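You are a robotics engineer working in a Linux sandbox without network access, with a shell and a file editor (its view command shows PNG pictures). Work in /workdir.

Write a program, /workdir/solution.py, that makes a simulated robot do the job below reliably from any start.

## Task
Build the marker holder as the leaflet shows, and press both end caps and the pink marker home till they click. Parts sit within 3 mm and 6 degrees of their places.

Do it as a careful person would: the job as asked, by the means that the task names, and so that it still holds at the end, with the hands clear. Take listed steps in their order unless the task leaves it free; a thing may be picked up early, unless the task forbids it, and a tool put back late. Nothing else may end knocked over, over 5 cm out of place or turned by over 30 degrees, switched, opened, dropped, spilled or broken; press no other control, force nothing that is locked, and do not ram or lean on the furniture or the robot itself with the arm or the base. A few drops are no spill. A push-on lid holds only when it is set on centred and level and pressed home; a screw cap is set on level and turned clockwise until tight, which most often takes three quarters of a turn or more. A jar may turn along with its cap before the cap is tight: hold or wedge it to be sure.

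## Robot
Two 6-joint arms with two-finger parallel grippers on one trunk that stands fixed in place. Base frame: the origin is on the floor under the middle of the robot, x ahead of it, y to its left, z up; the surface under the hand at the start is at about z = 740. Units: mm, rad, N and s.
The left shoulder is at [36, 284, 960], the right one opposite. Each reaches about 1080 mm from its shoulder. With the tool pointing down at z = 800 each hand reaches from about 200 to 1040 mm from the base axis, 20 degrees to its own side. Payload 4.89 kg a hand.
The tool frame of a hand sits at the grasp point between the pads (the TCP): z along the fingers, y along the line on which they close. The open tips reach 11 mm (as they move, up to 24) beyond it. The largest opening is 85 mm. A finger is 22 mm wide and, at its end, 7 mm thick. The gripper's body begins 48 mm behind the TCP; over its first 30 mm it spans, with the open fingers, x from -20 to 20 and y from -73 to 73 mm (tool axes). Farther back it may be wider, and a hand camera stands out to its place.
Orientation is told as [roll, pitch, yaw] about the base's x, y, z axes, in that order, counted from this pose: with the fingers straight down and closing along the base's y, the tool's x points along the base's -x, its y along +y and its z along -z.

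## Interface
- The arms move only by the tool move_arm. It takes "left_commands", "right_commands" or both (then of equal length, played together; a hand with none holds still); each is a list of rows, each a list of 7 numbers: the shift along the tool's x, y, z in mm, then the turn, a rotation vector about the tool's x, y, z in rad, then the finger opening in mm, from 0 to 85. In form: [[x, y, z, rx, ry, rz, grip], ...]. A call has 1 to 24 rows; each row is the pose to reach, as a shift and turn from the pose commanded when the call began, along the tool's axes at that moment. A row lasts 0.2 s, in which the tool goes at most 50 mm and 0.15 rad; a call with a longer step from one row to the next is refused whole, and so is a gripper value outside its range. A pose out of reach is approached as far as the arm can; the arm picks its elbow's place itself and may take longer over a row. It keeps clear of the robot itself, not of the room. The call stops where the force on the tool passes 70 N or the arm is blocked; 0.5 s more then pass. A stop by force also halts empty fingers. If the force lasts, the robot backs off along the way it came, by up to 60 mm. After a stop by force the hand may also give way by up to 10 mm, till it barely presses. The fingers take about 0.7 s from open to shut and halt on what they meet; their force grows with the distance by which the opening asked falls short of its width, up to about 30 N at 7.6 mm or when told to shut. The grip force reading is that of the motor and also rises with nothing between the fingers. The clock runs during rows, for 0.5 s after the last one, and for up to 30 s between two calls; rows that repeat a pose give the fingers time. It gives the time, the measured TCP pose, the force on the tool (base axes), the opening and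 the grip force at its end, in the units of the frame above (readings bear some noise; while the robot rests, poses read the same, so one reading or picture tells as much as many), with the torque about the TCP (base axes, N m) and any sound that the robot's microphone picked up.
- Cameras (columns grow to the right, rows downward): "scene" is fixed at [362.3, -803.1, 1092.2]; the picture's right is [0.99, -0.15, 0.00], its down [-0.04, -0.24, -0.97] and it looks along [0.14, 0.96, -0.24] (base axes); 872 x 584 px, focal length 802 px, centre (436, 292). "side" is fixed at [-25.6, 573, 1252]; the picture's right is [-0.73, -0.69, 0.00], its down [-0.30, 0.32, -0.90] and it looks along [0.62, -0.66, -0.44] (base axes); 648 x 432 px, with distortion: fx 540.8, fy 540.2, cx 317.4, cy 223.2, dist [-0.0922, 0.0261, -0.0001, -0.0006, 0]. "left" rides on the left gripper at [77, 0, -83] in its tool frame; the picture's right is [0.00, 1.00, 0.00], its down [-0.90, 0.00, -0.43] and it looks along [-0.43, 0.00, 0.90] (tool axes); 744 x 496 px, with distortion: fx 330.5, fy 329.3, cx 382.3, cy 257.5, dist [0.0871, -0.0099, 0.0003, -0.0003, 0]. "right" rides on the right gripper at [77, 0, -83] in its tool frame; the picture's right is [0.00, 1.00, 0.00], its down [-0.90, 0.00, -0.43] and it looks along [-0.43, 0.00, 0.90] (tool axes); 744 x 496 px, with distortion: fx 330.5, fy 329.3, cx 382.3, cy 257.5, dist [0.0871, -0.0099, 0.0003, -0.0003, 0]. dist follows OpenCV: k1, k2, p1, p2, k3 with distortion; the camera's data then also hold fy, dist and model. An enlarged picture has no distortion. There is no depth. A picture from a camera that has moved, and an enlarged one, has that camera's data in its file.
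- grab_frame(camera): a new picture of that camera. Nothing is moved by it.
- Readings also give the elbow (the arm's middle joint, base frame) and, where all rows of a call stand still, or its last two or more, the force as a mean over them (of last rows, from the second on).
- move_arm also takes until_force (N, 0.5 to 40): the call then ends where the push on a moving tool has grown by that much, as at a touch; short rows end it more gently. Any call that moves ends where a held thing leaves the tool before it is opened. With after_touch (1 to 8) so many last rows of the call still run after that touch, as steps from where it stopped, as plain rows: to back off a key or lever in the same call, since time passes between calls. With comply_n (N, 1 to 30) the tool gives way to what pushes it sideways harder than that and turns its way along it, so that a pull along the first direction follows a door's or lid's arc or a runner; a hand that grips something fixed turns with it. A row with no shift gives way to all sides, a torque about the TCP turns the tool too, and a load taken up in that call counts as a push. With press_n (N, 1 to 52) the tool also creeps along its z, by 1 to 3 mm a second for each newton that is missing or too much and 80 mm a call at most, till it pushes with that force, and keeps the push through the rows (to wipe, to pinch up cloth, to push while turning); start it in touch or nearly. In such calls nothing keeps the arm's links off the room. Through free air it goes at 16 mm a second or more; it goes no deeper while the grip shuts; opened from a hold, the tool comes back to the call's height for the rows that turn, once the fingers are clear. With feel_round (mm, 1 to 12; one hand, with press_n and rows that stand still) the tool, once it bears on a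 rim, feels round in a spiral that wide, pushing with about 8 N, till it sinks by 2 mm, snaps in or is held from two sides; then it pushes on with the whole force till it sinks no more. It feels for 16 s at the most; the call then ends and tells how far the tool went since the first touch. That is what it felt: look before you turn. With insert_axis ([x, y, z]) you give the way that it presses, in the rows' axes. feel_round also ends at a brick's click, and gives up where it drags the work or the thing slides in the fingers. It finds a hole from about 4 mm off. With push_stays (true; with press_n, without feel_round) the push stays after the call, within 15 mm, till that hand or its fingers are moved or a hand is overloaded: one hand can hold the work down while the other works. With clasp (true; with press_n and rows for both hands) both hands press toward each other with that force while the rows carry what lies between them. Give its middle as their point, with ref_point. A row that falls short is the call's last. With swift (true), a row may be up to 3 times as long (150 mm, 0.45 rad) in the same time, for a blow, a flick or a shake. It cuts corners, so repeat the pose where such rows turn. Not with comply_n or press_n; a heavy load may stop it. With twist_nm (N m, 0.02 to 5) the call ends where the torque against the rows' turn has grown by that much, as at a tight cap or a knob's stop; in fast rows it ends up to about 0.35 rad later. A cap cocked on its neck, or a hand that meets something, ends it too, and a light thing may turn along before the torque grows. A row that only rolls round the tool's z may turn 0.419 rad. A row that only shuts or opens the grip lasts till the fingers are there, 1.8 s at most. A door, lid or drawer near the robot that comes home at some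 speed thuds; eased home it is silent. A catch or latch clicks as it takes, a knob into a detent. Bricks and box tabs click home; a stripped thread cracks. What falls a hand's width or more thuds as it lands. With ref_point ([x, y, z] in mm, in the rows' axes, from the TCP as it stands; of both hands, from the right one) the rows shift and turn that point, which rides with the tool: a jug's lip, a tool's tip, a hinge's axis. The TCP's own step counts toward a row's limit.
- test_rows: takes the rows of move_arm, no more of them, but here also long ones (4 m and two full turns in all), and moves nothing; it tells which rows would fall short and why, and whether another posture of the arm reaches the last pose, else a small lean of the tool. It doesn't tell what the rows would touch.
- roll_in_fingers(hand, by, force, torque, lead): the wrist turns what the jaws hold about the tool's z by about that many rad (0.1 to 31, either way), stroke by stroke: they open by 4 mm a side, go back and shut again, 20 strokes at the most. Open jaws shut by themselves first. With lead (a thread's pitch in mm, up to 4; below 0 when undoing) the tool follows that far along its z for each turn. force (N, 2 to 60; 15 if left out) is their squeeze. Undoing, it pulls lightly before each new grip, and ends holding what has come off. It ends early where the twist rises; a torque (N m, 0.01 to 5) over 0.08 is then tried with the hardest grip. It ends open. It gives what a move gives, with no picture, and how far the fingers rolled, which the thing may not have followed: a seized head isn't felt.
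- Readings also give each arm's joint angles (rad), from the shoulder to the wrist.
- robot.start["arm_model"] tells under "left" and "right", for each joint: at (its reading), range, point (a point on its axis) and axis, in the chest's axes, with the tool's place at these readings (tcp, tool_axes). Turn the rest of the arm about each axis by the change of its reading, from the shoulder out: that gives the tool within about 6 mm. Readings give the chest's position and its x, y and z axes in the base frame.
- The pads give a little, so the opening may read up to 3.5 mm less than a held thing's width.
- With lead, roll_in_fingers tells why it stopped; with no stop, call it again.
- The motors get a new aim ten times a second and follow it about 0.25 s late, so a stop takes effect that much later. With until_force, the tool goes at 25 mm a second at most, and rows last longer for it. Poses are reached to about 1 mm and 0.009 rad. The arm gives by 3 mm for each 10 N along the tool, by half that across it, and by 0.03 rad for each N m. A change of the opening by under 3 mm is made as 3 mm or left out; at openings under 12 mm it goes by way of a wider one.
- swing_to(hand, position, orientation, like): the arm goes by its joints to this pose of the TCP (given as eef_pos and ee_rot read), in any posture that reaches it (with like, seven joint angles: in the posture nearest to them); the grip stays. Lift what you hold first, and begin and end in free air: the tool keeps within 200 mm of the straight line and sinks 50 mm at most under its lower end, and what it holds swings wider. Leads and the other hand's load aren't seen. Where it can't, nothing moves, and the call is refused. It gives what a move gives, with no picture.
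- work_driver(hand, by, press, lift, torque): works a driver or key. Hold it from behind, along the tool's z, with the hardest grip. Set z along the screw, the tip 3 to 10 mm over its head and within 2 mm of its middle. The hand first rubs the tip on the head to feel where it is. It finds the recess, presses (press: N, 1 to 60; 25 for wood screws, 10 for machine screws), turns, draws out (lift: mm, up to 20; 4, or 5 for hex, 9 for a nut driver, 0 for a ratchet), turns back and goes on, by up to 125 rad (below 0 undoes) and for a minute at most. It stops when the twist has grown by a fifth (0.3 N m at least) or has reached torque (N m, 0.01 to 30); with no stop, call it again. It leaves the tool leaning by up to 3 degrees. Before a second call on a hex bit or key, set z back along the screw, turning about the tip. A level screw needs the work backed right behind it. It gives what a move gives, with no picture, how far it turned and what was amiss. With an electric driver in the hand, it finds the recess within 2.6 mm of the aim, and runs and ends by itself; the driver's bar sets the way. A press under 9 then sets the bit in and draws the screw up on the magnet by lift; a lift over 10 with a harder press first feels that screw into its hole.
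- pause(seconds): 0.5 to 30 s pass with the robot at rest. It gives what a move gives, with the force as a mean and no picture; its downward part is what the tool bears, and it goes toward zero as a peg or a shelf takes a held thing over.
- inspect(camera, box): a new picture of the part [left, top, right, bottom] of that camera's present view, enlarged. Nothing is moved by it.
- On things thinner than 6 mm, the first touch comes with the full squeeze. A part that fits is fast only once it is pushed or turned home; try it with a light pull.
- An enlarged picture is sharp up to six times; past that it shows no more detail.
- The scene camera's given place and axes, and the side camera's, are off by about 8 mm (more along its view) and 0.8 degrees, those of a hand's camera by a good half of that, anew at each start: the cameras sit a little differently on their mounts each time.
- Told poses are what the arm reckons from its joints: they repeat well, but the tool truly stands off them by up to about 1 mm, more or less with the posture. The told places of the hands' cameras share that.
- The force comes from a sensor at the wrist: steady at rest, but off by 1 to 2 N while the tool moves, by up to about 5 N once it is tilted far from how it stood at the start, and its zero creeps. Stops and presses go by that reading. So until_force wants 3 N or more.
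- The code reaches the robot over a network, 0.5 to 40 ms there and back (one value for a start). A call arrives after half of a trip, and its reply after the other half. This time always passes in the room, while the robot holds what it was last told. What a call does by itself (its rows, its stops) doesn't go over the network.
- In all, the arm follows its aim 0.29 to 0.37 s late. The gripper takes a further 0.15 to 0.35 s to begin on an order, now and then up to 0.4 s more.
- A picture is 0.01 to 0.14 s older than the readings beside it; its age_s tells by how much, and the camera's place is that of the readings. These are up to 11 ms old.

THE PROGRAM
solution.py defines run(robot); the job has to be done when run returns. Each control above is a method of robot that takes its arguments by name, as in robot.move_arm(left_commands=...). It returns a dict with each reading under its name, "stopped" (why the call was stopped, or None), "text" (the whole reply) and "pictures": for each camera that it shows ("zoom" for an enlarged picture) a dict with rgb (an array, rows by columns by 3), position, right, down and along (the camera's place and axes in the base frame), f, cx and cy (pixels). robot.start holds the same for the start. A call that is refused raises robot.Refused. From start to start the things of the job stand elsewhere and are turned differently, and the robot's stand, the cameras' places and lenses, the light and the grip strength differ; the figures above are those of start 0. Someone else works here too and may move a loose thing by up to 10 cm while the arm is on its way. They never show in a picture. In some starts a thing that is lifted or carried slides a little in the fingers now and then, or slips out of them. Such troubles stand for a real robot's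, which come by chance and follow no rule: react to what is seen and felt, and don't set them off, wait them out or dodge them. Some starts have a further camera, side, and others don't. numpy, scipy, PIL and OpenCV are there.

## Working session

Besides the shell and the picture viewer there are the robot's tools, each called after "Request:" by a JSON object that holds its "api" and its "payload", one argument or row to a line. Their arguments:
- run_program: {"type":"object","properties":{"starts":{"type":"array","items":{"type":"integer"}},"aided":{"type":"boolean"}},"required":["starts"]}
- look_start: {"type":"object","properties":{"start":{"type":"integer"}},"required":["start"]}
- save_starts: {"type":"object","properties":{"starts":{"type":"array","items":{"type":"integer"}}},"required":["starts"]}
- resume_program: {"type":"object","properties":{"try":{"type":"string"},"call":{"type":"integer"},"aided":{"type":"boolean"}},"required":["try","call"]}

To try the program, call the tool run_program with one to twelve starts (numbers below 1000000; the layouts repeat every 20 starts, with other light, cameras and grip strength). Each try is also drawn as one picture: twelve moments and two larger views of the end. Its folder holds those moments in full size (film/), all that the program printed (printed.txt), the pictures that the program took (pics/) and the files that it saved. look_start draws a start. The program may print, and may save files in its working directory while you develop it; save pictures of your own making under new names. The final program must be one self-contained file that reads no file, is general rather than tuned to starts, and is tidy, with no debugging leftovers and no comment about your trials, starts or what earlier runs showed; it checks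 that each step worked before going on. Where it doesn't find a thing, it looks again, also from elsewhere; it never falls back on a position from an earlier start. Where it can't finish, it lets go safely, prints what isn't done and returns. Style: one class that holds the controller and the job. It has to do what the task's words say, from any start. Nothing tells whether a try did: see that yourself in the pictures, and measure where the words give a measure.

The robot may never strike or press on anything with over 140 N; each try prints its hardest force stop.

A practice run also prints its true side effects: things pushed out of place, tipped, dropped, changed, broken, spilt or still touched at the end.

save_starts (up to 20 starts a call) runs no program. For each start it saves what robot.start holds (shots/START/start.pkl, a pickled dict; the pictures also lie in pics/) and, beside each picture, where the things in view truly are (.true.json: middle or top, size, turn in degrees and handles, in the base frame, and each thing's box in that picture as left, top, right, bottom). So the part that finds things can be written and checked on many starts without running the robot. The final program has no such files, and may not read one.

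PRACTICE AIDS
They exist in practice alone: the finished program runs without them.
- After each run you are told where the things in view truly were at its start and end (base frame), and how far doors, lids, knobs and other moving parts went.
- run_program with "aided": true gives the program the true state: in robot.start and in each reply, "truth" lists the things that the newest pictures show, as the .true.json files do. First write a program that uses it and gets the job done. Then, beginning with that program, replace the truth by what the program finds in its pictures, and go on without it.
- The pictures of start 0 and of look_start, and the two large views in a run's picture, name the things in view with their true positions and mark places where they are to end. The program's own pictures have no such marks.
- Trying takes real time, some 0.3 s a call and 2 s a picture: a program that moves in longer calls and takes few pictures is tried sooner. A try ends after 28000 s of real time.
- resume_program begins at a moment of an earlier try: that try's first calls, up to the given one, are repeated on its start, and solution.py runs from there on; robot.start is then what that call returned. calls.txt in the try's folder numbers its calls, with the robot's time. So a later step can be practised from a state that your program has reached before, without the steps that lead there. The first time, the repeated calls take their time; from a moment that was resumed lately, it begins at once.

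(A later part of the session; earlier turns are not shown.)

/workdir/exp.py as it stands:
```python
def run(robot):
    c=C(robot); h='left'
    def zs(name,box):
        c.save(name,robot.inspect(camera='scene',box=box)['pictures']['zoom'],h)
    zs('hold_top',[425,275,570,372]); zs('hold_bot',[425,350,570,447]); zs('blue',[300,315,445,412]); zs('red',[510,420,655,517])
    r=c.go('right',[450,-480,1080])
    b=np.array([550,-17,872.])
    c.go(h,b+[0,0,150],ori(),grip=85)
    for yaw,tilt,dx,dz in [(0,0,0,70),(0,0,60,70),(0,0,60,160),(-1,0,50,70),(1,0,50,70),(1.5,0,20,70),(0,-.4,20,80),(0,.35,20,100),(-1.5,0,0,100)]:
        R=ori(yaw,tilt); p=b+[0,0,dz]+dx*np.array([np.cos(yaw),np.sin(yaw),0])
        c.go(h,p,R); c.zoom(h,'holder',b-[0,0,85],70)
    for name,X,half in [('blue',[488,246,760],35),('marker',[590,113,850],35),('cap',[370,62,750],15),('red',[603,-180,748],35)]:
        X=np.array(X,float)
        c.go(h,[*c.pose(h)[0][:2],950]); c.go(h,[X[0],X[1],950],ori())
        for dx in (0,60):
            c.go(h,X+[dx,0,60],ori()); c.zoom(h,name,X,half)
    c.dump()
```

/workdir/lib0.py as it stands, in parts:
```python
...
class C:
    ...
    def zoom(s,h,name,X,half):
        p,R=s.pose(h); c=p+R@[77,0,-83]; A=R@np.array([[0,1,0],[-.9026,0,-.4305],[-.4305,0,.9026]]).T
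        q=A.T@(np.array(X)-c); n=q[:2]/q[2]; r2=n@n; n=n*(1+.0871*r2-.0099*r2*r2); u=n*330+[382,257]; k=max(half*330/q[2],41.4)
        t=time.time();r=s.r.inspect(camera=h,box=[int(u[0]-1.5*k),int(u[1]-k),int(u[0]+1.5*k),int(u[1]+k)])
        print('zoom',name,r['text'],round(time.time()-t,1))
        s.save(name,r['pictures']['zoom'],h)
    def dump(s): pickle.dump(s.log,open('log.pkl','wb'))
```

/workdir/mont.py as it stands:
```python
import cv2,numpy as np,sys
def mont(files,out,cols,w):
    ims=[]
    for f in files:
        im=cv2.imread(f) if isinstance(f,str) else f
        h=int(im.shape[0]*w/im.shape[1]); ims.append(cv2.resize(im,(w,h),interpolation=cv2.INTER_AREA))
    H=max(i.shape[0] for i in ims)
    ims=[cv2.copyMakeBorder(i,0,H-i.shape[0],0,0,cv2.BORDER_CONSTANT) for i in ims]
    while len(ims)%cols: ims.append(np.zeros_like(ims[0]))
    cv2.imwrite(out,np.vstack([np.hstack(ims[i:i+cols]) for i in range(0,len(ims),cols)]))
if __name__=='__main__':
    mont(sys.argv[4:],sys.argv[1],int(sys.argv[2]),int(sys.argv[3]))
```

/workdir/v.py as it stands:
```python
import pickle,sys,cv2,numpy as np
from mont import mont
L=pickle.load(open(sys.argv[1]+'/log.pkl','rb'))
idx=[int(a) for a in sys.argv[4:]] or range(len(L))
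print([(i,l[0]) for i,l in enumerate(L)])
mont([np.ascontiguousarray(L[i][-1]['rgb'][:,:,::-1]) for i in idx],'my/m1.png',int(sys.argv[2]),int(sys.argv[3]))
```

View /workdir/my/m2.png

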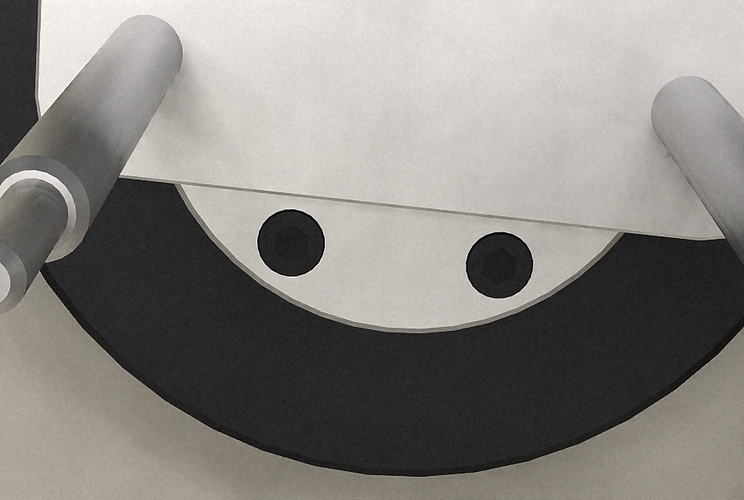

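View /workdir/my/m1.png

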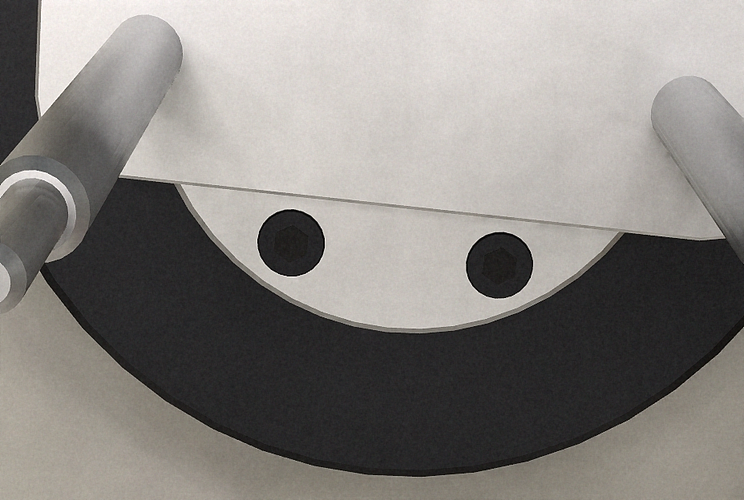

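```bash
cd /workdir; python3 - <<'E'
s=open('lib0.py').read()
s=s.replace("        t=time.time();r=s.r.inspect","        u=np.clip(u,[1.5*k,k],[744-1.5*k,496-k])\n        t=time.time();r=s.r.inspect").replace("print('zoom',name,r['text'],round(time.time()-t,1))","pass")
open('lib0.py','w').write(s)
s=open('exp.py').read()
s=s.replace("(0,-.4,20,80)","(0,-.4,-40,80)").replace("(0,.35,20,100)","(0,.35,70,100)")
open('exp.py','w').write(s)
E
cat lib0.py exp.py > solution.py
```

```text
(no output)
```

Request:
{"api": "run_program", "payload": {
  "starts": [0]
}}

```text
start 0: the program ran to its end; ended at 47 s after 48 calls; force stops 0; side effects: none; picture: runs/007_start0/film.png
truly, at the start (base frame, mm): holder base middle [550.0, -17.0, 806.0], turned 113.0 degrees; coil spring middle [454.0, 73.0, 758.0], turned 29.0 degrees; coil spring middle [390.0, 106.0, 758.0], turned 61.0 degrees; blue carriage middle [488.0, 246.0, 752.0], turned -96.0 degrees; red bridge middle [603.0, -180.0, 745.0], turned -6.0 degrees; end cap middle [370.0, 62.0, 747.0], turned -16.0 degrees; end cap middle [569.0, -120.0, 747.0], turned 96.0 degrees; pink marker middle [590.0, 113.0, 808.0], turned -103.0 degrees; sensor amplifier middle [598.0, -335.0, 748.0], turned -10.0 degrees; peg board middle [601.0, 161.0, 757.0], turned -103.0 degrees; brown mailer left lid wing middle [593.0, -436.0, 741.0], turned to 0.0 degrees (shut 90.0, open 0.0); brown mailer left back ear middle [517.0, -432.0, 741.0], turned to 0.0 degrees (shut 90.0, open 0.0); mailer leaflet middle [847.0, -530.0, 873.0], turned -90.0 degrees; brown mailer tuck flap middle [664.0, -530.0, 741.0], turned to -0.0 degrees (shut 90.0, open 0.0); brown mailer left inner wall middle [444.0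, -358.0, 741.0], turned to -0.0 degrees (shut 90.0, open 0.0); brown mailer lid middle [593.0, -530.0, 741.0], turned to -0.0 degrees (shut 90.0, open 0.0)
truly, at the end (base frame, mm): holder base middle [550.0, -17.0, 806.0], turned 113.0 degrees; coil spring middle [454.0, 73.0, 758.0], turned 29.0 degrees; coil spring middle [390.0, 106.0, 758.0], turned 61.0 degrees; blue carriage middle [488.0, 246.0, 752.0], turned -96.0 degrees; red bridge middle [603.0, -180.0, 745.0], turned -6.0 degrees; end cap middle [370.0, 62.0, 747.0], turned -16.0 degrees; end cap middle [569.0, -120.0, 747.0], turned 96.0 degrees; pink marker middle [590.0, 113.0, 808.0], turned -103.0 degrees; sensor amplifier middle [598.0, -335.0, 748.0], turned -10.0 degrees; brown mailer left lid wing middle [593.0, -436.0, 741.0], turned to 0.0 degrees (shut 90.0, open 0.0); holder leaflet middle [821.0, 51.0, 873.0], turned -81.0 degrees; brown mailer left inner wall middle [444.0, -358.0, 741.0], turned to -0.0 degrees (shut 90.0, open 0.0); brown mailer left back ear middle [517.0, -432.0, 741.0], turned to 0.0 degrees (shut 90.0, open 0.0); brown mailer left wall top middle [444.0, -389.0, 741.0], turned to -0.0 degrees (shut 90.0, open 0.0); brown mailer left outer wall middle [444.0, -420.0, 741.0], turned to -0.0 degrees (shut 90.0, open 0.0); peg board middle [601.0, 161.0, 757.0], turned -103.0 degrees
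truly, parts that move: brown mailer left lid wing turns from 90 (shut) to 0 (open) degrees: 0 at the start, 0 to 0 on the way, 0 at the end; brown mailer left back ear turns from 90 (shut) to 0 (open) degrees: 0 at the start, 0 to 0 on the way, 0 at the end; brown mailer tuck flap turns from 90 (shut) to 0 (open) degrees: -0 at the start, -0 to -0 on the way, -0 at the end; brown mailer left inner wall turns from 90 (shut) to 0 (open) degrees: -0 at the start, -0 to -0 on the way, -0 at the end; brown mailer lid turns from 90 (shut) to 0 (open) degrees: -0 at the start, -0 to -0 on the way, -0 at the end; brown mailer left outer wall turns from 90 (shut) to 0 (open) degrees: -0 at the start, -0 to -0 on the way, -0 at the end; brown mailer back wall turns from 90 (shut) to 0 (open) degrees: -0 at the start, -0 to -0 on the way, -0 at the end; brown mailer left front ear turns from 90 (shut) to 0 (open) degrees: -0 at the start, -0 to -0 on the way, -0 at the end
[ 1.   0.2 -0.2] [0.0064 0.003  0.005 ] F [0.3, -0.2, 0.3] w 85.1 None [] t 10.1 1.7
go left [577.   25.1 942. ] err [-0.6 -0.4 -0.5] [-0.0038 -0.0059 -0.002 ] F [-0.1, -0.5, 0.2] w 85.1 None [] t 14.0 3.1
go left [551.4   2.9 942. ] err [1.1 0.7 0.5] [ 0.     0.    -0.001] F [0.2, -0.2, 0.1] w 85.1 None [] t 15.4 1.2
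go left [510. -17. 952.] err [-0.4 -0.6 -0.3] [0.    0.002 0.   ] F [-1.1, 0.5, -2.5] w 85.1 None [] t 18.5 2.5
go left [620. -17. 972.] err [ 0.1  0.5 -0.2] [-0.0019  0.001  -0.0043] F [1.5, 0.0, 2.7] w 85.1 None [] t 20.4 1.5
go left [550. -17. 972.] err [-0.2 -1.   0.8] [-0.0001  0.002   0.004 ] F [-0.2, -0.1, -0.2] w 85.1 None [] t 23.5 2.3
go left [549.8 -18.  950. ] err [ 0.   0.4 -1.1] [-0.0001  0.001   0.    ] F [0.0, 0.0, 0.4] w 85.1 None [] t 24.3 0.8
go left [488. 246. 950.] err [-0.7  0.1  0.7] [-0.002 -0.009 -0.   ] F [-0.1, -0.1, -0.1] w 85.1 None [] t 27.4 2.5
go left [488. 246. 820.] err [-0.1  0.9  0.7] [ 0.002  0.007 -0.   ] F [0.3, -0.4, 0.2] w 85.1 None [] t 28.8 1.9
go left [548. 246. 820.] err [ 0.7 -0.5 -0.6] [0.002 0.    0.   ] F [0.3, -0.2, -0.1] w 85.1 None [] t 29.9 0.9
go left [548.7 245.5 950. ] err [-1.   0.3  0.4] [ 0.    -0.003  0.   ] F [0.2, 0.2, 0.0] w 85.1 None [] t 31.4 1.1
go left [590. 113. 950.] err [ 0.2 -0.3 -1.1] [ 0.002  0.004 -0.   ] F [-0.4, 0.5, 0.1] w 85.1 None [] t 32.8 1.3
go left [590. 113. 910.] err [0. 0. 1.] [-0.002 -0.003 -0.   ] F [0.2, -0.2, 0.0] w 85.1 None [] t 33.8 1.6
go left [650. 113. 910.] err [0.4 0.3 0. ] [0.    0.002 0.   ] F [-0.2, 0.5, 0.1] w 85.1 None [] t 34.9 0.8
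go left [650.4 113.3 950. ] err [ 0.   0.  -0.5] [ 0.    -0.003  0.   ] F [0.1, -0.1, 0.3] w 85.1 None [] t 35.7 0.7
go left [370.  62. 950.] err [-0.4 -0.4  1. ] [ 0.    -0.003  0.002] F [0.4, 0.0, 0.0] w 85.1 None [] t 38.0 1.7
go left [370.  62. 810.] err [-1.   0.  -0.5] [ 0.002  0.003 -0.   ] F [0.3, -0.1, 0.1] w 85.1 None [] t 39.4 2.1
go left [430.  62. 810.] err [0.4 0.5 0.2] [ 0.002  0.005 -0.   ] F [0.0, 0.2, 0.2] w 85.1 None [] t 40.5 0.8
go left [430.4  62.5 950. ] err [-0.3 -0.1 -0.3] [-0.002 -0.004  0.   ] F [-0.2, 0.2, -0.3] w 85.1 None [] t 42.0 1.2
go left [ 603. -180.  950.] err [-0.7 -0.3  0.3] [ 0.002  0.003 -0.   ] F [0.0, -0.2, -0.1] w 85.1 None [] t 44.4 2.0
go left [ 603. -180.  808.] err [ 0.6 -0.8  0.2] [-0.005 -0.002 -0.   ] F [0.1, -0.3, -0.1] w 85.1 None [] t 45.8 2.0
go left [ 663. -180.  808.] err [-0.5  0.3  0.1] [ 0.003 -0.001  0.   ] F [0.3, -0.7, -0.1] w 85.1 None [] t 46.9 1.1
```

```bash
cd /workdir; python3 v.py runs/007_start0 2 872 0 1 2 3; cp my/m1.png my/m2.png; python3 v.py runs/007_start0 4 440 4 5 6 7 8 9 10 11 12 13 14 15 16 17 18 19
```

```text
[(0, 'hold_top'), (1, 'hold_bot'), (2, 'blue'), (3, 'red'), (4, 'holder'), (5, 'holder'), (6, 'holder'), (7, 'holder'), (8, 'holder'), (9, 'holder'), (10, 'holder'), (11, 'holder'), (12, 'holder'), (13, 'blue'), (14, 'blue'), (15, 'marker'), (16, 'marker'), (17, 'cap'), (18, 'cap'), (19, 'red'), (20, 'red')]
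[(0, 'hold_top'), (1, 'hold_bot'), (2, 'blue'), (3, 'red'), (4, 'holder'), (5, 'holder'), (6, 'holder'), (7, 'holder'), (8, 'holder'), (9, 'holder'), (10, 'holder'), (11, 'holder'), (12, 'holder'), (13, 'blue'), (14, 'blue'), (15, 'marker'), (16, 'marker'), (17, 'cap'), (18, 'cap'), (19, 'red'), (20, 'red')]
```

View /workdir/my/m2.png

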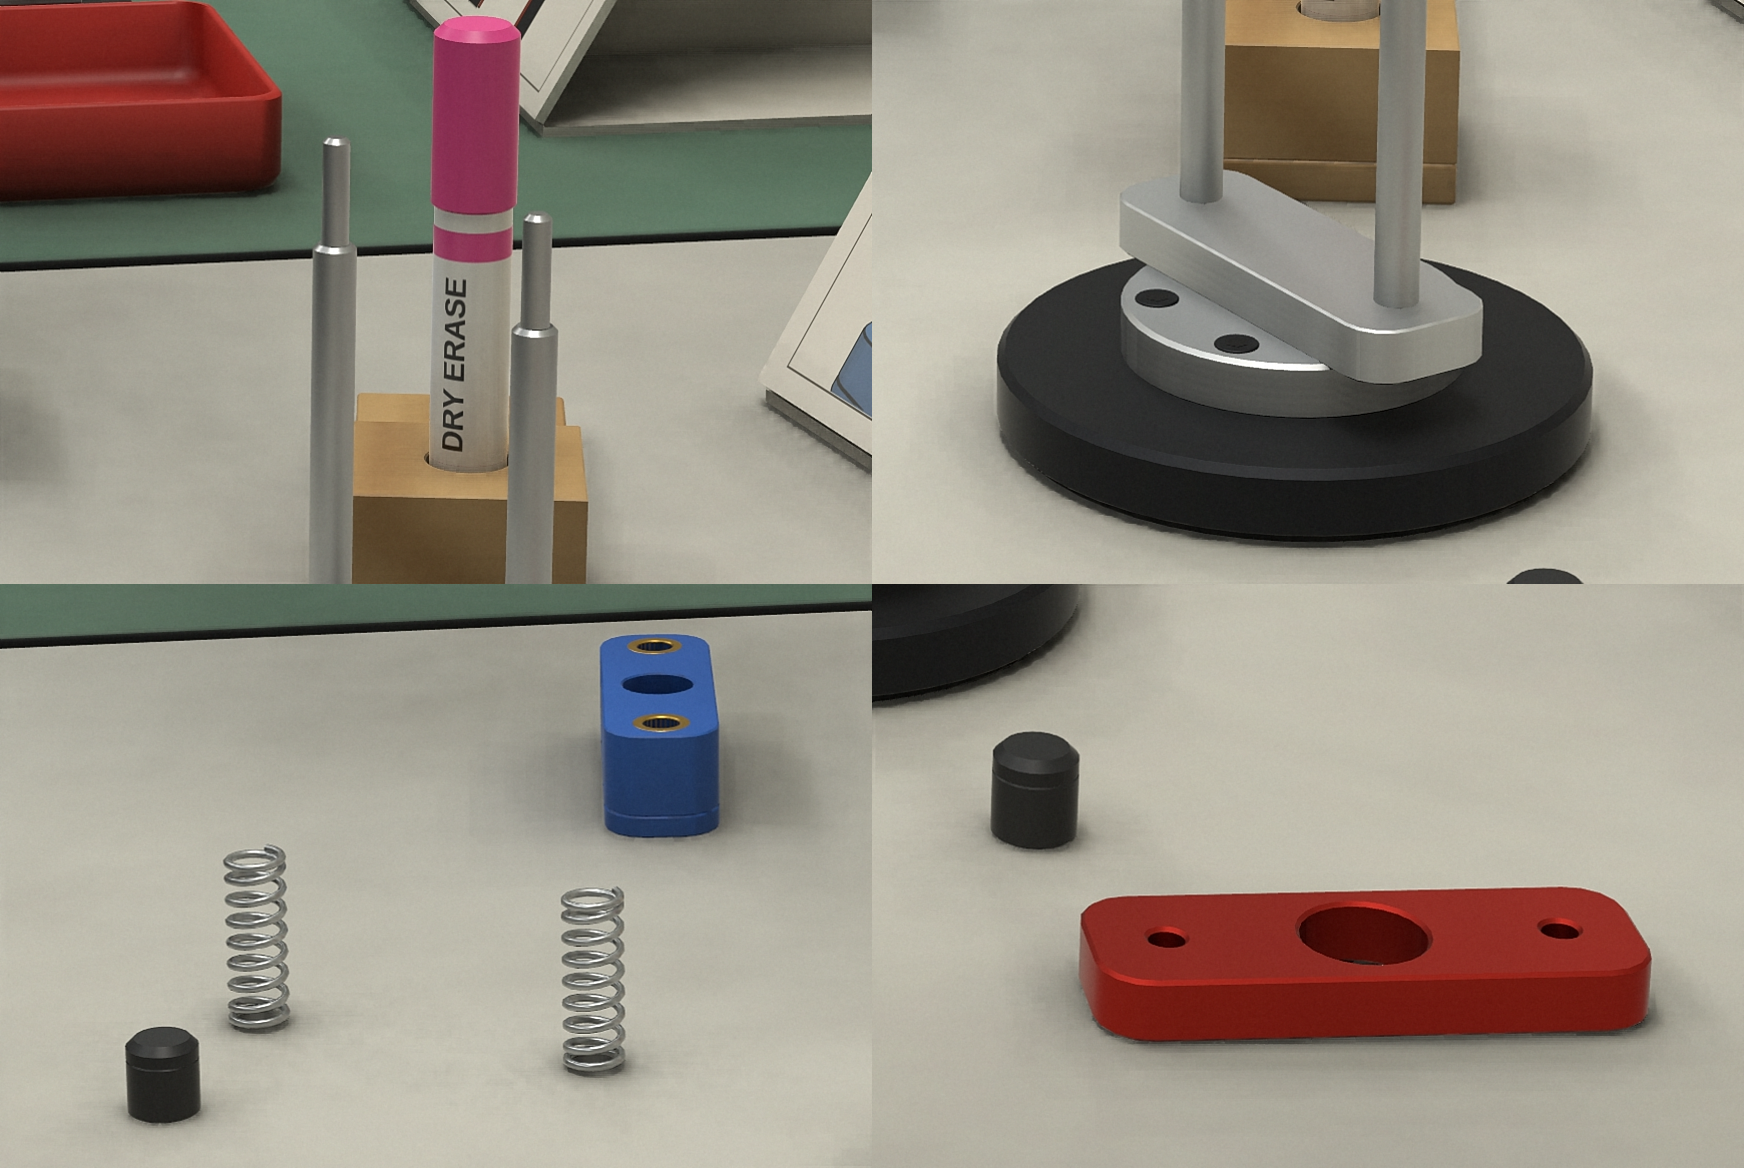

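View /workdir/my/m1.png

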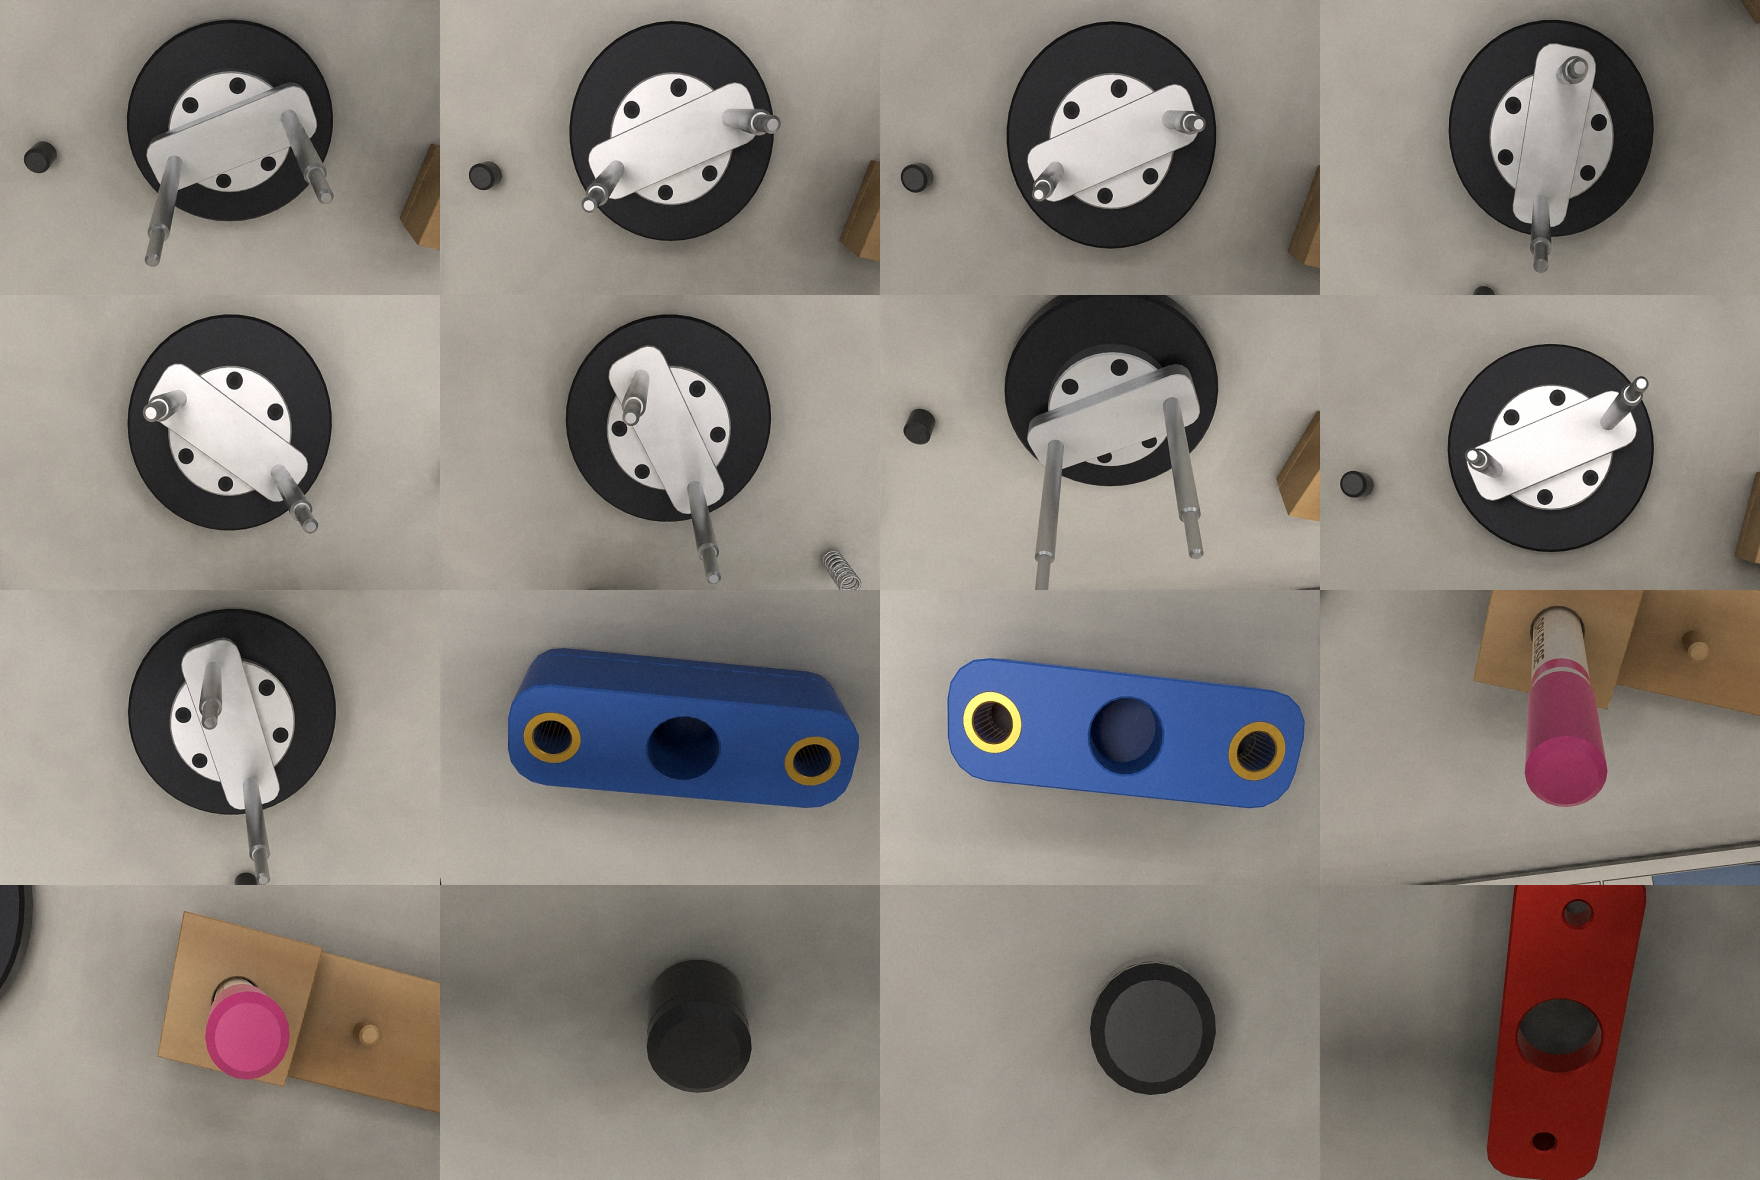

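```bash
cd /workdir
cat > fit0.py <<'E'
import numpy as np, cv2
from types import SimpleNamespace as NS
from scipy.spatial.transform import Rotation

def turn(v): return Rotation.from_rotvec(v).as_matrix()
def frame(R=None,p=(0,0,0)):
    T=np.eye(4); T[:3,3]=p
    if R is not None: T[:3,:3]=R
    return T
def nudge(x): return frame(turn(x[3:6]),x[:3])
def apply(T,P): return np.asarray(P)@T[:3,:3].T+T[:3,3]
inv=np.linalg.inv
def project(v,P): return v.f*P[...,:2]/P[...,2:]+v.centre
def make_view(p):
    T=frame(Rotation.from_matrix(np.array([p['right'],p['down'],p['along']]).T).as_matrix(),p['position'])
    return NS(rgb=p['rgb'],told=T,f=p['f'],centre=np.array([p['cx'],p['cy']])-.5,tone=cv2.GaussianBlur(np.log(p['rgb'].astype(np.float32)+25),(0,0),.9))
def rim(x,y,z,a,b=None,r=None,sign=0,step=1.5):
    b,r=(a,a) if b is None else (b,r)
    n=max(6,int(r*np.pi/2/step)); pts=[];nrm=[]
    for q,(sx,sy) in enumerate([(1,1),(-1,1),(-1,-1),(1,-1)]):
        ang=(q+(np.arange(n)+.5)/n)*np.pi/2; d=np.c_[np.cos(ang),np.sin(ang)]
        pts.append([sx*(a-r),sy*(b-r)]+r*d); nrm.append(d)
    for s in (1,-1):
        for k,(u,w) in enumerate([(a,b),(b,a)]):
            m=int(2*(u-r)/step)
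            t=np.c_[np.linspace(r-u,u-r,m),np.full(m,s*w)]; d=np.tile([0.,s],(m,1))
            pts.append(t[:,::-1] if k else t); nrm.append(d[:,::-1] if k else d)
    pts=np.vstack(pts)+[x,y]; nrm=np.vstack(nrm); one=np.ones(len(pts))
    return np.c_[pts,z*one,-nrm[:,1],nrm[:,0],0*one,nrm,0*one,sign*one]
def flanks(eye,x,y,z0,z1,r,sign=0,step=1.5):
    d=eye[:2]-[x,y]; L=np.hypot(*d); out=[]
    z=np.linspace(z0,z1,max(2,int((z1-z0)/step))); one=np.ones(len(z))
    for s in (1,-1):
        ang=np.arctan2(d[1],d[0])+s*np.arccos(min(r/L,1)); c,sn=np.cos(ang),np.sin(ang)
        out.append(np.c_[(x+r*c)*one,(y+r*sn)*one,z,0*one,0*one,one,c*one,sn*one,0*one,sign*one])
    return np.vstack(out)
def hidden(P,eye,solids,margin=-.15):
    out=np.zeros(len(P),bool); D=eye-P; t=np.linspace(0,1,20)[:,None]
    for x,y,z0,z1,a,b,r in solids:
        lo=np.maximum(z0,P[:,2]+.6); k=lo<z1
        Z=lo+(z1-lo)*t; Q=P[:,:2]+((Z-P[:,2])/D[:,2])[...,None]*D[:,:2]
        q=np.abs(Q-[x,y])-[a-r,b-r]
        sd=np.linalg.norm(np.maximum(q,0),axis=-1)+np.minimum(q.max(-1),0)-r
        out|=k&(sd.min(0)<margin)
    return out
def edges(v,T,E,reach):
    P=apply(T,E[:,:3]); u=project(v,P); t=project(v,apply(T,E[:,:3]+.1*E[:,3:6]))-u
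    n=t[:,::-1]*[1,-1]/np.linalg.norm(t,axis=1)[:,None]
    n*=np.sign(((project(v,apply(T,E[:,:3]+.1*E[:,6:9]))-u)*n).sum(1)+1e-12)[:,None]
    k=v.f/P[:,2]; m=int(np.clip(reach*np.median(k)*1.5,4,60)); s=np.linspace(-1,1,2*m+1)*max(reach,2.5/np.median(k))
    G=(u[:,None]+n[:,None]*(s*k[:,None])[...,None]).astype(np.float32)
    h,w=v.tone.shape[:2]; ok=((G>1)&(G<[w-2,h-2])).all((1,2))
    d=n[:,None].astype(np.float32)*1.2
    g=cv2.remap(v.tone,G+d,None,cv2.INTER_LINEAR)-cv2.remap(v.tone,G-d,None,cv2.INTER_LINEAR)
    a=np.sqrt((g*g).mean(2))*(g.sum(2)*E[:,9:10]>=0)
    peak=(a[:,1:-1]>=a[:,:-2])&(a[:,1:-1]>a[:,2:])
    i=(a[:,1:-1]*peak*np.exp(-.7*(s[1:-1]/s[-1])**2)).argmax(1)+1; j=np.arange(len(i))
    l,c,r=a[j,i-1],a[j,i],a[j,i+1]
    off=s[i]+(s[1]-s[0])*np.clip(.5*(l-r)/np.minimum(l-2*c+r,-1e-9),-1,1)
    return u+n*(off*k)[:,None],n,k,c*peak[j,i-1],ok
def fit(views,shape,place,x0,sigma,reaches,start=None):
    x0=np.array(x0,float); x=x0.copy() if start is None else np.array(start,float); sigma=np.array(sigma,float)
    for reach in reaches:
        obs=[]
        for i,v in enumerate(views):
            T=place(x,i); eye=inv(T)[:3,3]; E,solids=shape(x,eye); vis=~hidden(E[:,:3],eye,solids)
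            u,n,k,c,ok=edges(v,T,E,reach); obs.append((u,n,k,np.clip((c-.025)/.1,0,1)*(vis&ok),eye,vis&ok))
        def res(x): return np.concatenate([((project(v,apply(place(x,i),shape(x,o[4])[0][:,:3]))-o[0])*o[1]).sum(1)/o[2] for i,(v,o) in enumerate(zip(views,obs))])
        w0=np.concatenate([o[3] for o in obs]); r=res(x)
        J=np.array([(res(x+np.eye(len(x))[j]*sigma[j]*1e-3)-r)*1e3 for j in range(len(x))]).T
        dx=np.zeros(len(x))
        for it in range(6):
            w=w0/(1+((r+J@dx)/max(reach/4,.12))**2)/.5**2
            dx=-np.linalg.solve((J.T*w)@J+np.eye(len(x)),(J.T*w)@r+(x-x0)/sigma)
        x=x+dx*sigma; r=r+J@dx
    vis=np.concatenate([o[5] for o in obs])
    return x,dict(r=r,w=w0,q=((np.abs(r)<.3)*w0).sum()/vis.sum(),obs=obs,sd=np.sqrt(np.diag(inv((J.T*w)@J+np.eye(len(x)))))*sigma)
def draw(v,T,shape,x,o=None):
    eye=inv(T)[:3,3]; E,solids=shape(x,eye); im=np.ascontiguousarray(v.rgb[:,:,::-1])
    for p in project(v,apply(T,E[~hidden(E[:,:3],eye,solids),:3])): cv2.circle(im,tuple(np.round(p*16).astype(int)),14,(0,255,0),-1,cv2.LINE_AA,4)
    return im
E
cat > t.py <<'E'
from fit0 import *
import pickle
from mont import mont
np.set_printoptions(precision=3,suppress=True,linewidth=150)
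L=pickle.load(open('runs/007_start0/log.pkl','rb'))
V=[make_view(l[-1]) for l in L[4:13]]
names='rd zd rf zf zs sx sy rs a b r zb px rr zsh rp zt rt'.split()
d0=np.array([54,13,31,24,24.2,12.5,21.65,4.2,42,14,8,34,30,4,111,2.5,132,1.7])
def shape(x,eye):
    rd,zd,rf,zf,zs,sx,sy,rs,a,b,r,zb,px,rr,zsh,rp,zt,rt=x[10:28]
    def R(x,y,z,r,sign,n=24):
        ang=np.arange(n)*2*np.pi/n; c,s=np.cos(ang),np.sin(ang); o=np.ones(n)
        return np.c_[x+r*c,y+r*s,z*o,-s,c,0*o,c,s,0*o,sign*o]
    B=rim(0,0,0,42,14,8,-1); B[:,0]+=(a-42)*np.sign(B[:,0])*(np.abs(B[:,0])>34); B[:,1]+=(b-14)*np.sign(B[:,1])*(np.abs(B[:,1])>6); B[:,:2]+=(r-8)*(B[:,6:8]-np.sign(np.round(B[:,6:8],6))); B[:,2]=zb
    E=[R(0,0,zd,rd,1,100),R(0,0,zf,rf,-1,80),B]+[R(i*sx,j*sy,zs,rs,1) for i in(1,-1) for j in (1,-1)]
    S=[(0,0,0,13,54,54,54),(0,0,13,24,31,31,31),(0,0,24,34,42,14,8)]
    for i in (1,-1):
        F=flanks(eye,i*px,0,36,109,rr,step=3); E+=[F,flanks(eye,i*px,0,114,130,rp),R(i*px,0,zt,rt,0),R(i*px,0,zt-.8,rp,0),R(i*px,0,zsh,rr,0)]
        S+=[(i*30,0,34,111,4,4,4),(i*30,0,111,131,2.5,2.5,2.5)]
    return np.vstack(E),S
def place(x,i):
    return inv(frame(None,x[28+3*i:31+3*i])@V[i].told@nudge(x[4:10]))@frame(turn([0,0,x[3]]),x[:3])
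x0=np.r_[550,-17,740,np.radians(113),np.zeros(6),d0,np.zeros(27)]
sg=np.r_[2,2,1,.02,4,4,4,.008,.008,.008,np.full(18,1e-3),np.full(27,.01)]
x,I=fit(V,shape,place,x0,sg,[8,8,5,3,2]); print(x[:10],I['q'])
sg[10:28]=1; sg[22]=1e-3; sg[26]=1e-3; sg[28:]=.25
x,I=fit(V,shape,place,x0,sg,[2,1.5,1,1,.6,.6,.5],start=x); print(x[:10],I['sd'][:10],I['q'])
print({n:(round(a,2),round(s,2)) for n,a,s in zip(names,x[10:28].tolist(),I['sd'][10:28].tolist())}); print(x[28:].reshape(-1,3).T)
pickle.dump(x,open('my/cal0.pkl','wb'))
mont([draw(V[i],place(x,i),shape,x) for i in (0,6)],'my/m1.png',2,744)
E
time python3 t.py
```

```text
[549.402 -16.69  739.261   1.967  -5.222   0.509   1.98    0.003   0.002  -0.002] 0.6748316617584095
[549.407 -16.731 739.575   1.969  -5.383   0.618   2.139   0.003   0.003  -0.004] [0.115 0.117 0.447 0.001 0.144 0.234 0.417 0.    0.001 0.001] 0.8957154930738787
{'rd': (53.93, 0.05), 'zd': (12.52, 0.2), 'rf': (31.42, 0.04), 'zf': (23.01, 0.22), 'zs': (24.3, 0.18), 'sx': (12.5, 0.03), 'sy': (21.65, 0.03), 'rs': (4.0, 0.02), 'a': (41.88, 0.06), 'b': (13.52, 0.02), 'r': (7.44, 0.16), 'zb': (33.74, 0.18), 'px': (30.0, 0.0), 'rr': (4.0, 0.02), 'zsh': (111.15, 0.16), 'rp': (2.51, 0.02), 'zt': (132.0, 0.0), 'rt': (1.61, 0.03)}
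[[-0.117 -0.033  0.007  0.141 -0.055  0.006  0.05  -0.039  0.051]
 [-0.117  0.117 -0.019 -0.109  0.137  0.12  -0.137 -0.105  0.109]
 [ 0.055  0.102  0.003 -0.04  -0.119  0.024 -0.132  0.224 -0.09 ]]
real	0m7.173s
user	0m8.446s
sys	0m0.131s
```

View /workdir/my/m1.png

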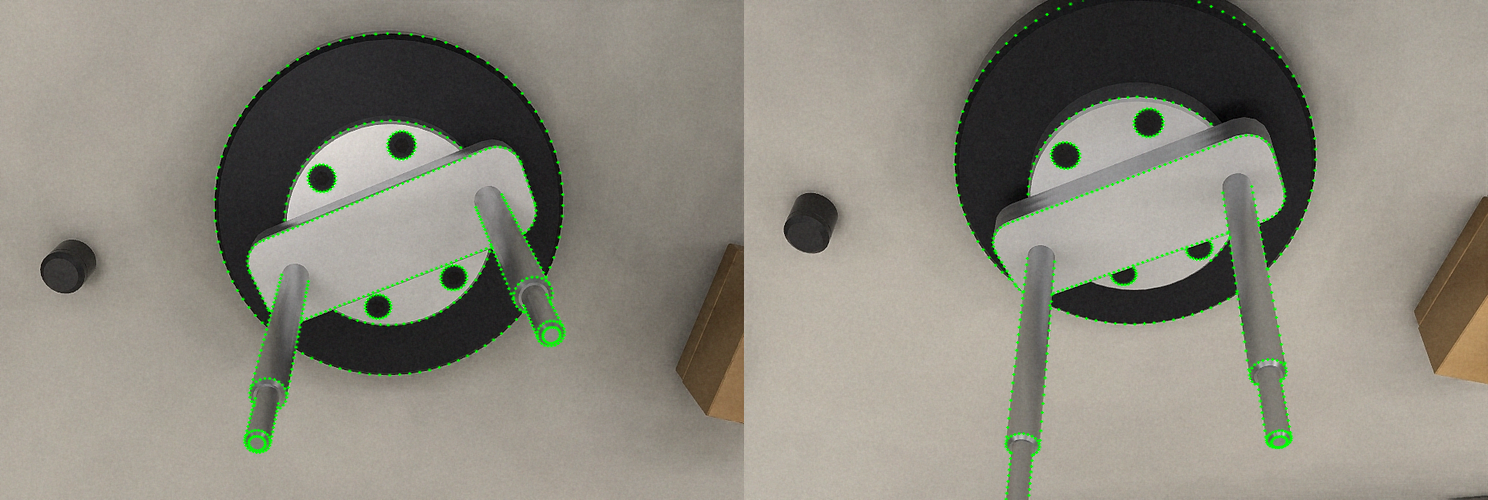

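```bash
cd /workdir; cat > t.py <<'E'
from fit0 import *
import pickle
from mont import mont
np.set_printoptions(precision=3,suppress=True,linewidth=150)
L=pickle.load(open('runs/007_start0/log.pkl','rb')); L3=pickle.load(open('runs/003_start0/log.pkl','rb'))
C=nudge(pickle.load(open('my/cal0.pkl','rb'))[4:10])
def R(x,y,z,r,sign=0,n=32):
    ang=np.arange(n)*2*np.pi/n; c,s=np.cos(ang),np.sin(ang); o=np.ones(n)
    return np.c_[x+r*c,y+r*s,z*o,-s,c,0*o,c,s,0*o,sign*o]
def RR(z,a,b,r):
    B=rim(0,0,z,42,14,8); B[:,0]+=(a-42)*np.sign(B[:,0])*(np.abs(B[:,0])>34); B[:,1]+=(b-14)*np.sign(B[:,1])*(np.abs(B[:,1])>6); B[:,:2]+=(r-8)*(B[:,6:8]-np.sign(np.round(B[:,6:8],6))); return B
ims=[]
def go(V,pose,d,shape,zs=1e-3):
    def place(x,i): return inv(V[i].told@C)@frame(turn([0,0,x[3]]),x[:3])
    sh=lambda x,eye: shape(eye,*x[4:])
    x0=np.r_[pose,list(d.values())]; sg=np.r_[2,2,zs,.02,np.full(len(d),1e-3)]
    x,I=fit(V,sh,place,x0,sg,[2,1.5,1]); sg[4:]=.7
    x,I=fit(V,sh,place,x0,sg,[1,1,.6,.6,.5,.4],start=x)
    print(x[:4],round(I['q'],2),{n:(round(a,2),round(s,2)) for n,a,s in zip(d,x[4:].tolist(),I['sd'][4:].tolist())})
    ims.append(draw(V[0],place(x,0),sh,x))
mv=lambda *i:[make_view(L[k][-1]) for k in i]
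go(mv(13,14),[488,246,739.7,np.radians(-96)],dict(a=40,b=13,r=8,z=23.5,zr=24.3,ro=6.4,ri=4.5,rs=8.6,zs=24),lambda e,a,b,r,z,zr,ro,ri,rs,zs:(np.vstack([RR(z,a,b,r),RR(.5,a,b,r),R(30,0,zr,ro),R(-30,0,zr,ro),R(30,0,zr,ri),R(-30,0,zr,ri),R(0,0,zs,rs)]),[(0,0,0,23.5,40,13,8)]))
go(mv(19,20),[603,-180,739.7,np.radians(-6)],dict(a=42,b=14,r=8,z=9.5,zr=10,ri=3.2,rs=10,zs=10),lambda e,a,b,r,z,zr,ri,rs,zs:(np.vstack([RR(z,a,b,r),RR(.5,a,b,r),R(30,0,zr,ri),R(-30,0,zr,ri),R(0,0,zs,rs)]),[(0,0,0,9.5,42,14,8)]))
go(mv(17,18),[370,62,739.7,0],dict(r=7,z=13.5,rt=5.4,zt=15,zb=.5),lambda e,r,z,rt,zt,zb:(np.vstack([R(0,0,z,r),R(0,0,zt,rt),R(0,0,zb,r),flanks(e,0,0,1,13,r)]),[(0,0,0,13.5,7,7,7)]))
go(mv(15,16),[590,113,748.7,0],dict(r=9,z=116,rt=7.2,zt=118,zb=77,rb=8.2,z1=71,z2=65),lambda e,r,z,rt,zt,zb,rb,z1,z2:(np.vstack([R(0,0,z,r),R(0,0,zt,rt),R(0,0,zb,r),R(0,0,z1,rb),R(0,0,z2,rb),flanks(e,0,0,78,115,r),flanks(e,0,0,30,70,rb)]),[(0,0,77,116,9,9,9),(0,0,0,77,8.2,8.2,8.2)]))
go([make_view(L3[k][-1]) for k in (11,12)],[454,73,739.7,0],dict(r=6.3,z=35,ri=4.9,zb=1,rf=6.3),lambda e,r,z,ri,zb,rf:(np.vstack([R(0,0,z,r),R(0,0,z,ri),R(0,0,zb,r),flanks(e,0,0,1,35,rf)]),[(0,0,0,35,6.3,6.3,6.3)]))
mont(ims,'my/m1.png',3,560)
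# pad corner
for k in (12,13):
    v=make_view(L3[k][-1]); p,Rt=L3[k][2]; T=inv(frame(Rt,p))@v.told@C; print(T[:3,3], (inv(frame(Rt,p))@v.told)[:3])
for l in L[4:21:2]:
    v=make_view(l[-1]); p,Rt=l[2]; T=inv(frame(Rt,p))@v.told; print(T[:3,3],T[:3,2])
E
time python3 t.py
```

```text
[487.408 246.423 739.7    -1.668] 0.96 {'a': (39.85, 0.11), 'b': (12.98, 0.04), 'r': (8.94, 0.31), 'z': (23.68, 0.14), 'zr': (23.97, 0.15), 'ro': (6.42, 0.05), 'ri': (4.35, 0.07), 'rs': (8.22, 0.07), 'zs': (23.75, 0.26)}
[ 601.65  -180.301  739.7     -0.108] 0.97 {'a': (42.04, 0.42), 'b': (14.03, 0.06), 'r': (8.15, 0.53), 'z': (9.2, 0.46), 'zr': (10.05, 0.26), 'ri': (3.4, 0.06), 'rs': (9.62, 0.07), 'zs': (9.47, 0.32)}
[368.931  62.2   739.7     0.   ] 0.87 {'r': (6.96, 0.06), 'z': (13.79, 0.33), 'rt': (5.38, 0.08), 'zt': (15.34, 0.36), 'zb': (0.68, 0.41)}
[588.871 113.492 748.7     0.   ] 0.85 {'r': (8.78, 0.08), 'z': (116.03, 0.31), 'rt': (6.83, 0.12), 'zt': (117.99, 0.38), 'zb': (77.35, 0.52), 'rb': (8.17, 0.08), 'z1': (70.69, 0.58), 'z2': (64.89, 0.63)}
[453.745  72.921 739.7     0.   ] 0.78 {'r': (6.13, 0.09), 'z': (34.48, 0.39), 'ri': (4.91, 0.1), 'zb': (1.32, 0.51), 'rf': (6.15, 0.08)}
[ 76.921  -5.184 -81.141] [[  0.     -0.903  -0.43   78.4  ]
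 [  1.      0.001  -0.001   0.2  ]
 [  0.001  -0.43    0.903 -82.8  ]]
[ 76.618  -5.484 -81.241] [[  0.001  -0.903  -0.43   78.1  ]
 [  1.      0.001  -0.001  -0.1  ]
 [  0.001  -0.43    0.903 -82.9  ]]
[ 78.2     0.156 -82.6  ] [-0.43   0.001  0.903]
[ 78.135  -0.043 -82.756] [-0.43   0.     0.903]
[ 77.697   1.073 -82.91 ] [-0.431  0.     0.902]
[ 78.218   0.3   -83.328] [-0.431  0.001  0.902]
[ 77.024  -1.613 -82.497] [-0.43   0.001  0.903]
[ 78.3     0.065 -82.4  ] [-0.431 -0.001  0.902]
[ 78.365  -0.1   -82.643] [-0.431  0.     0.902]
[ 78.315  -0.134 -82.81 ] [-0.431 -0.     0.902]
[ 78.318   0.147 -82.278] [-0.432  0.     0.902]
real	0m1.012s
user	0m1.100s
sys	0m0.112s
```

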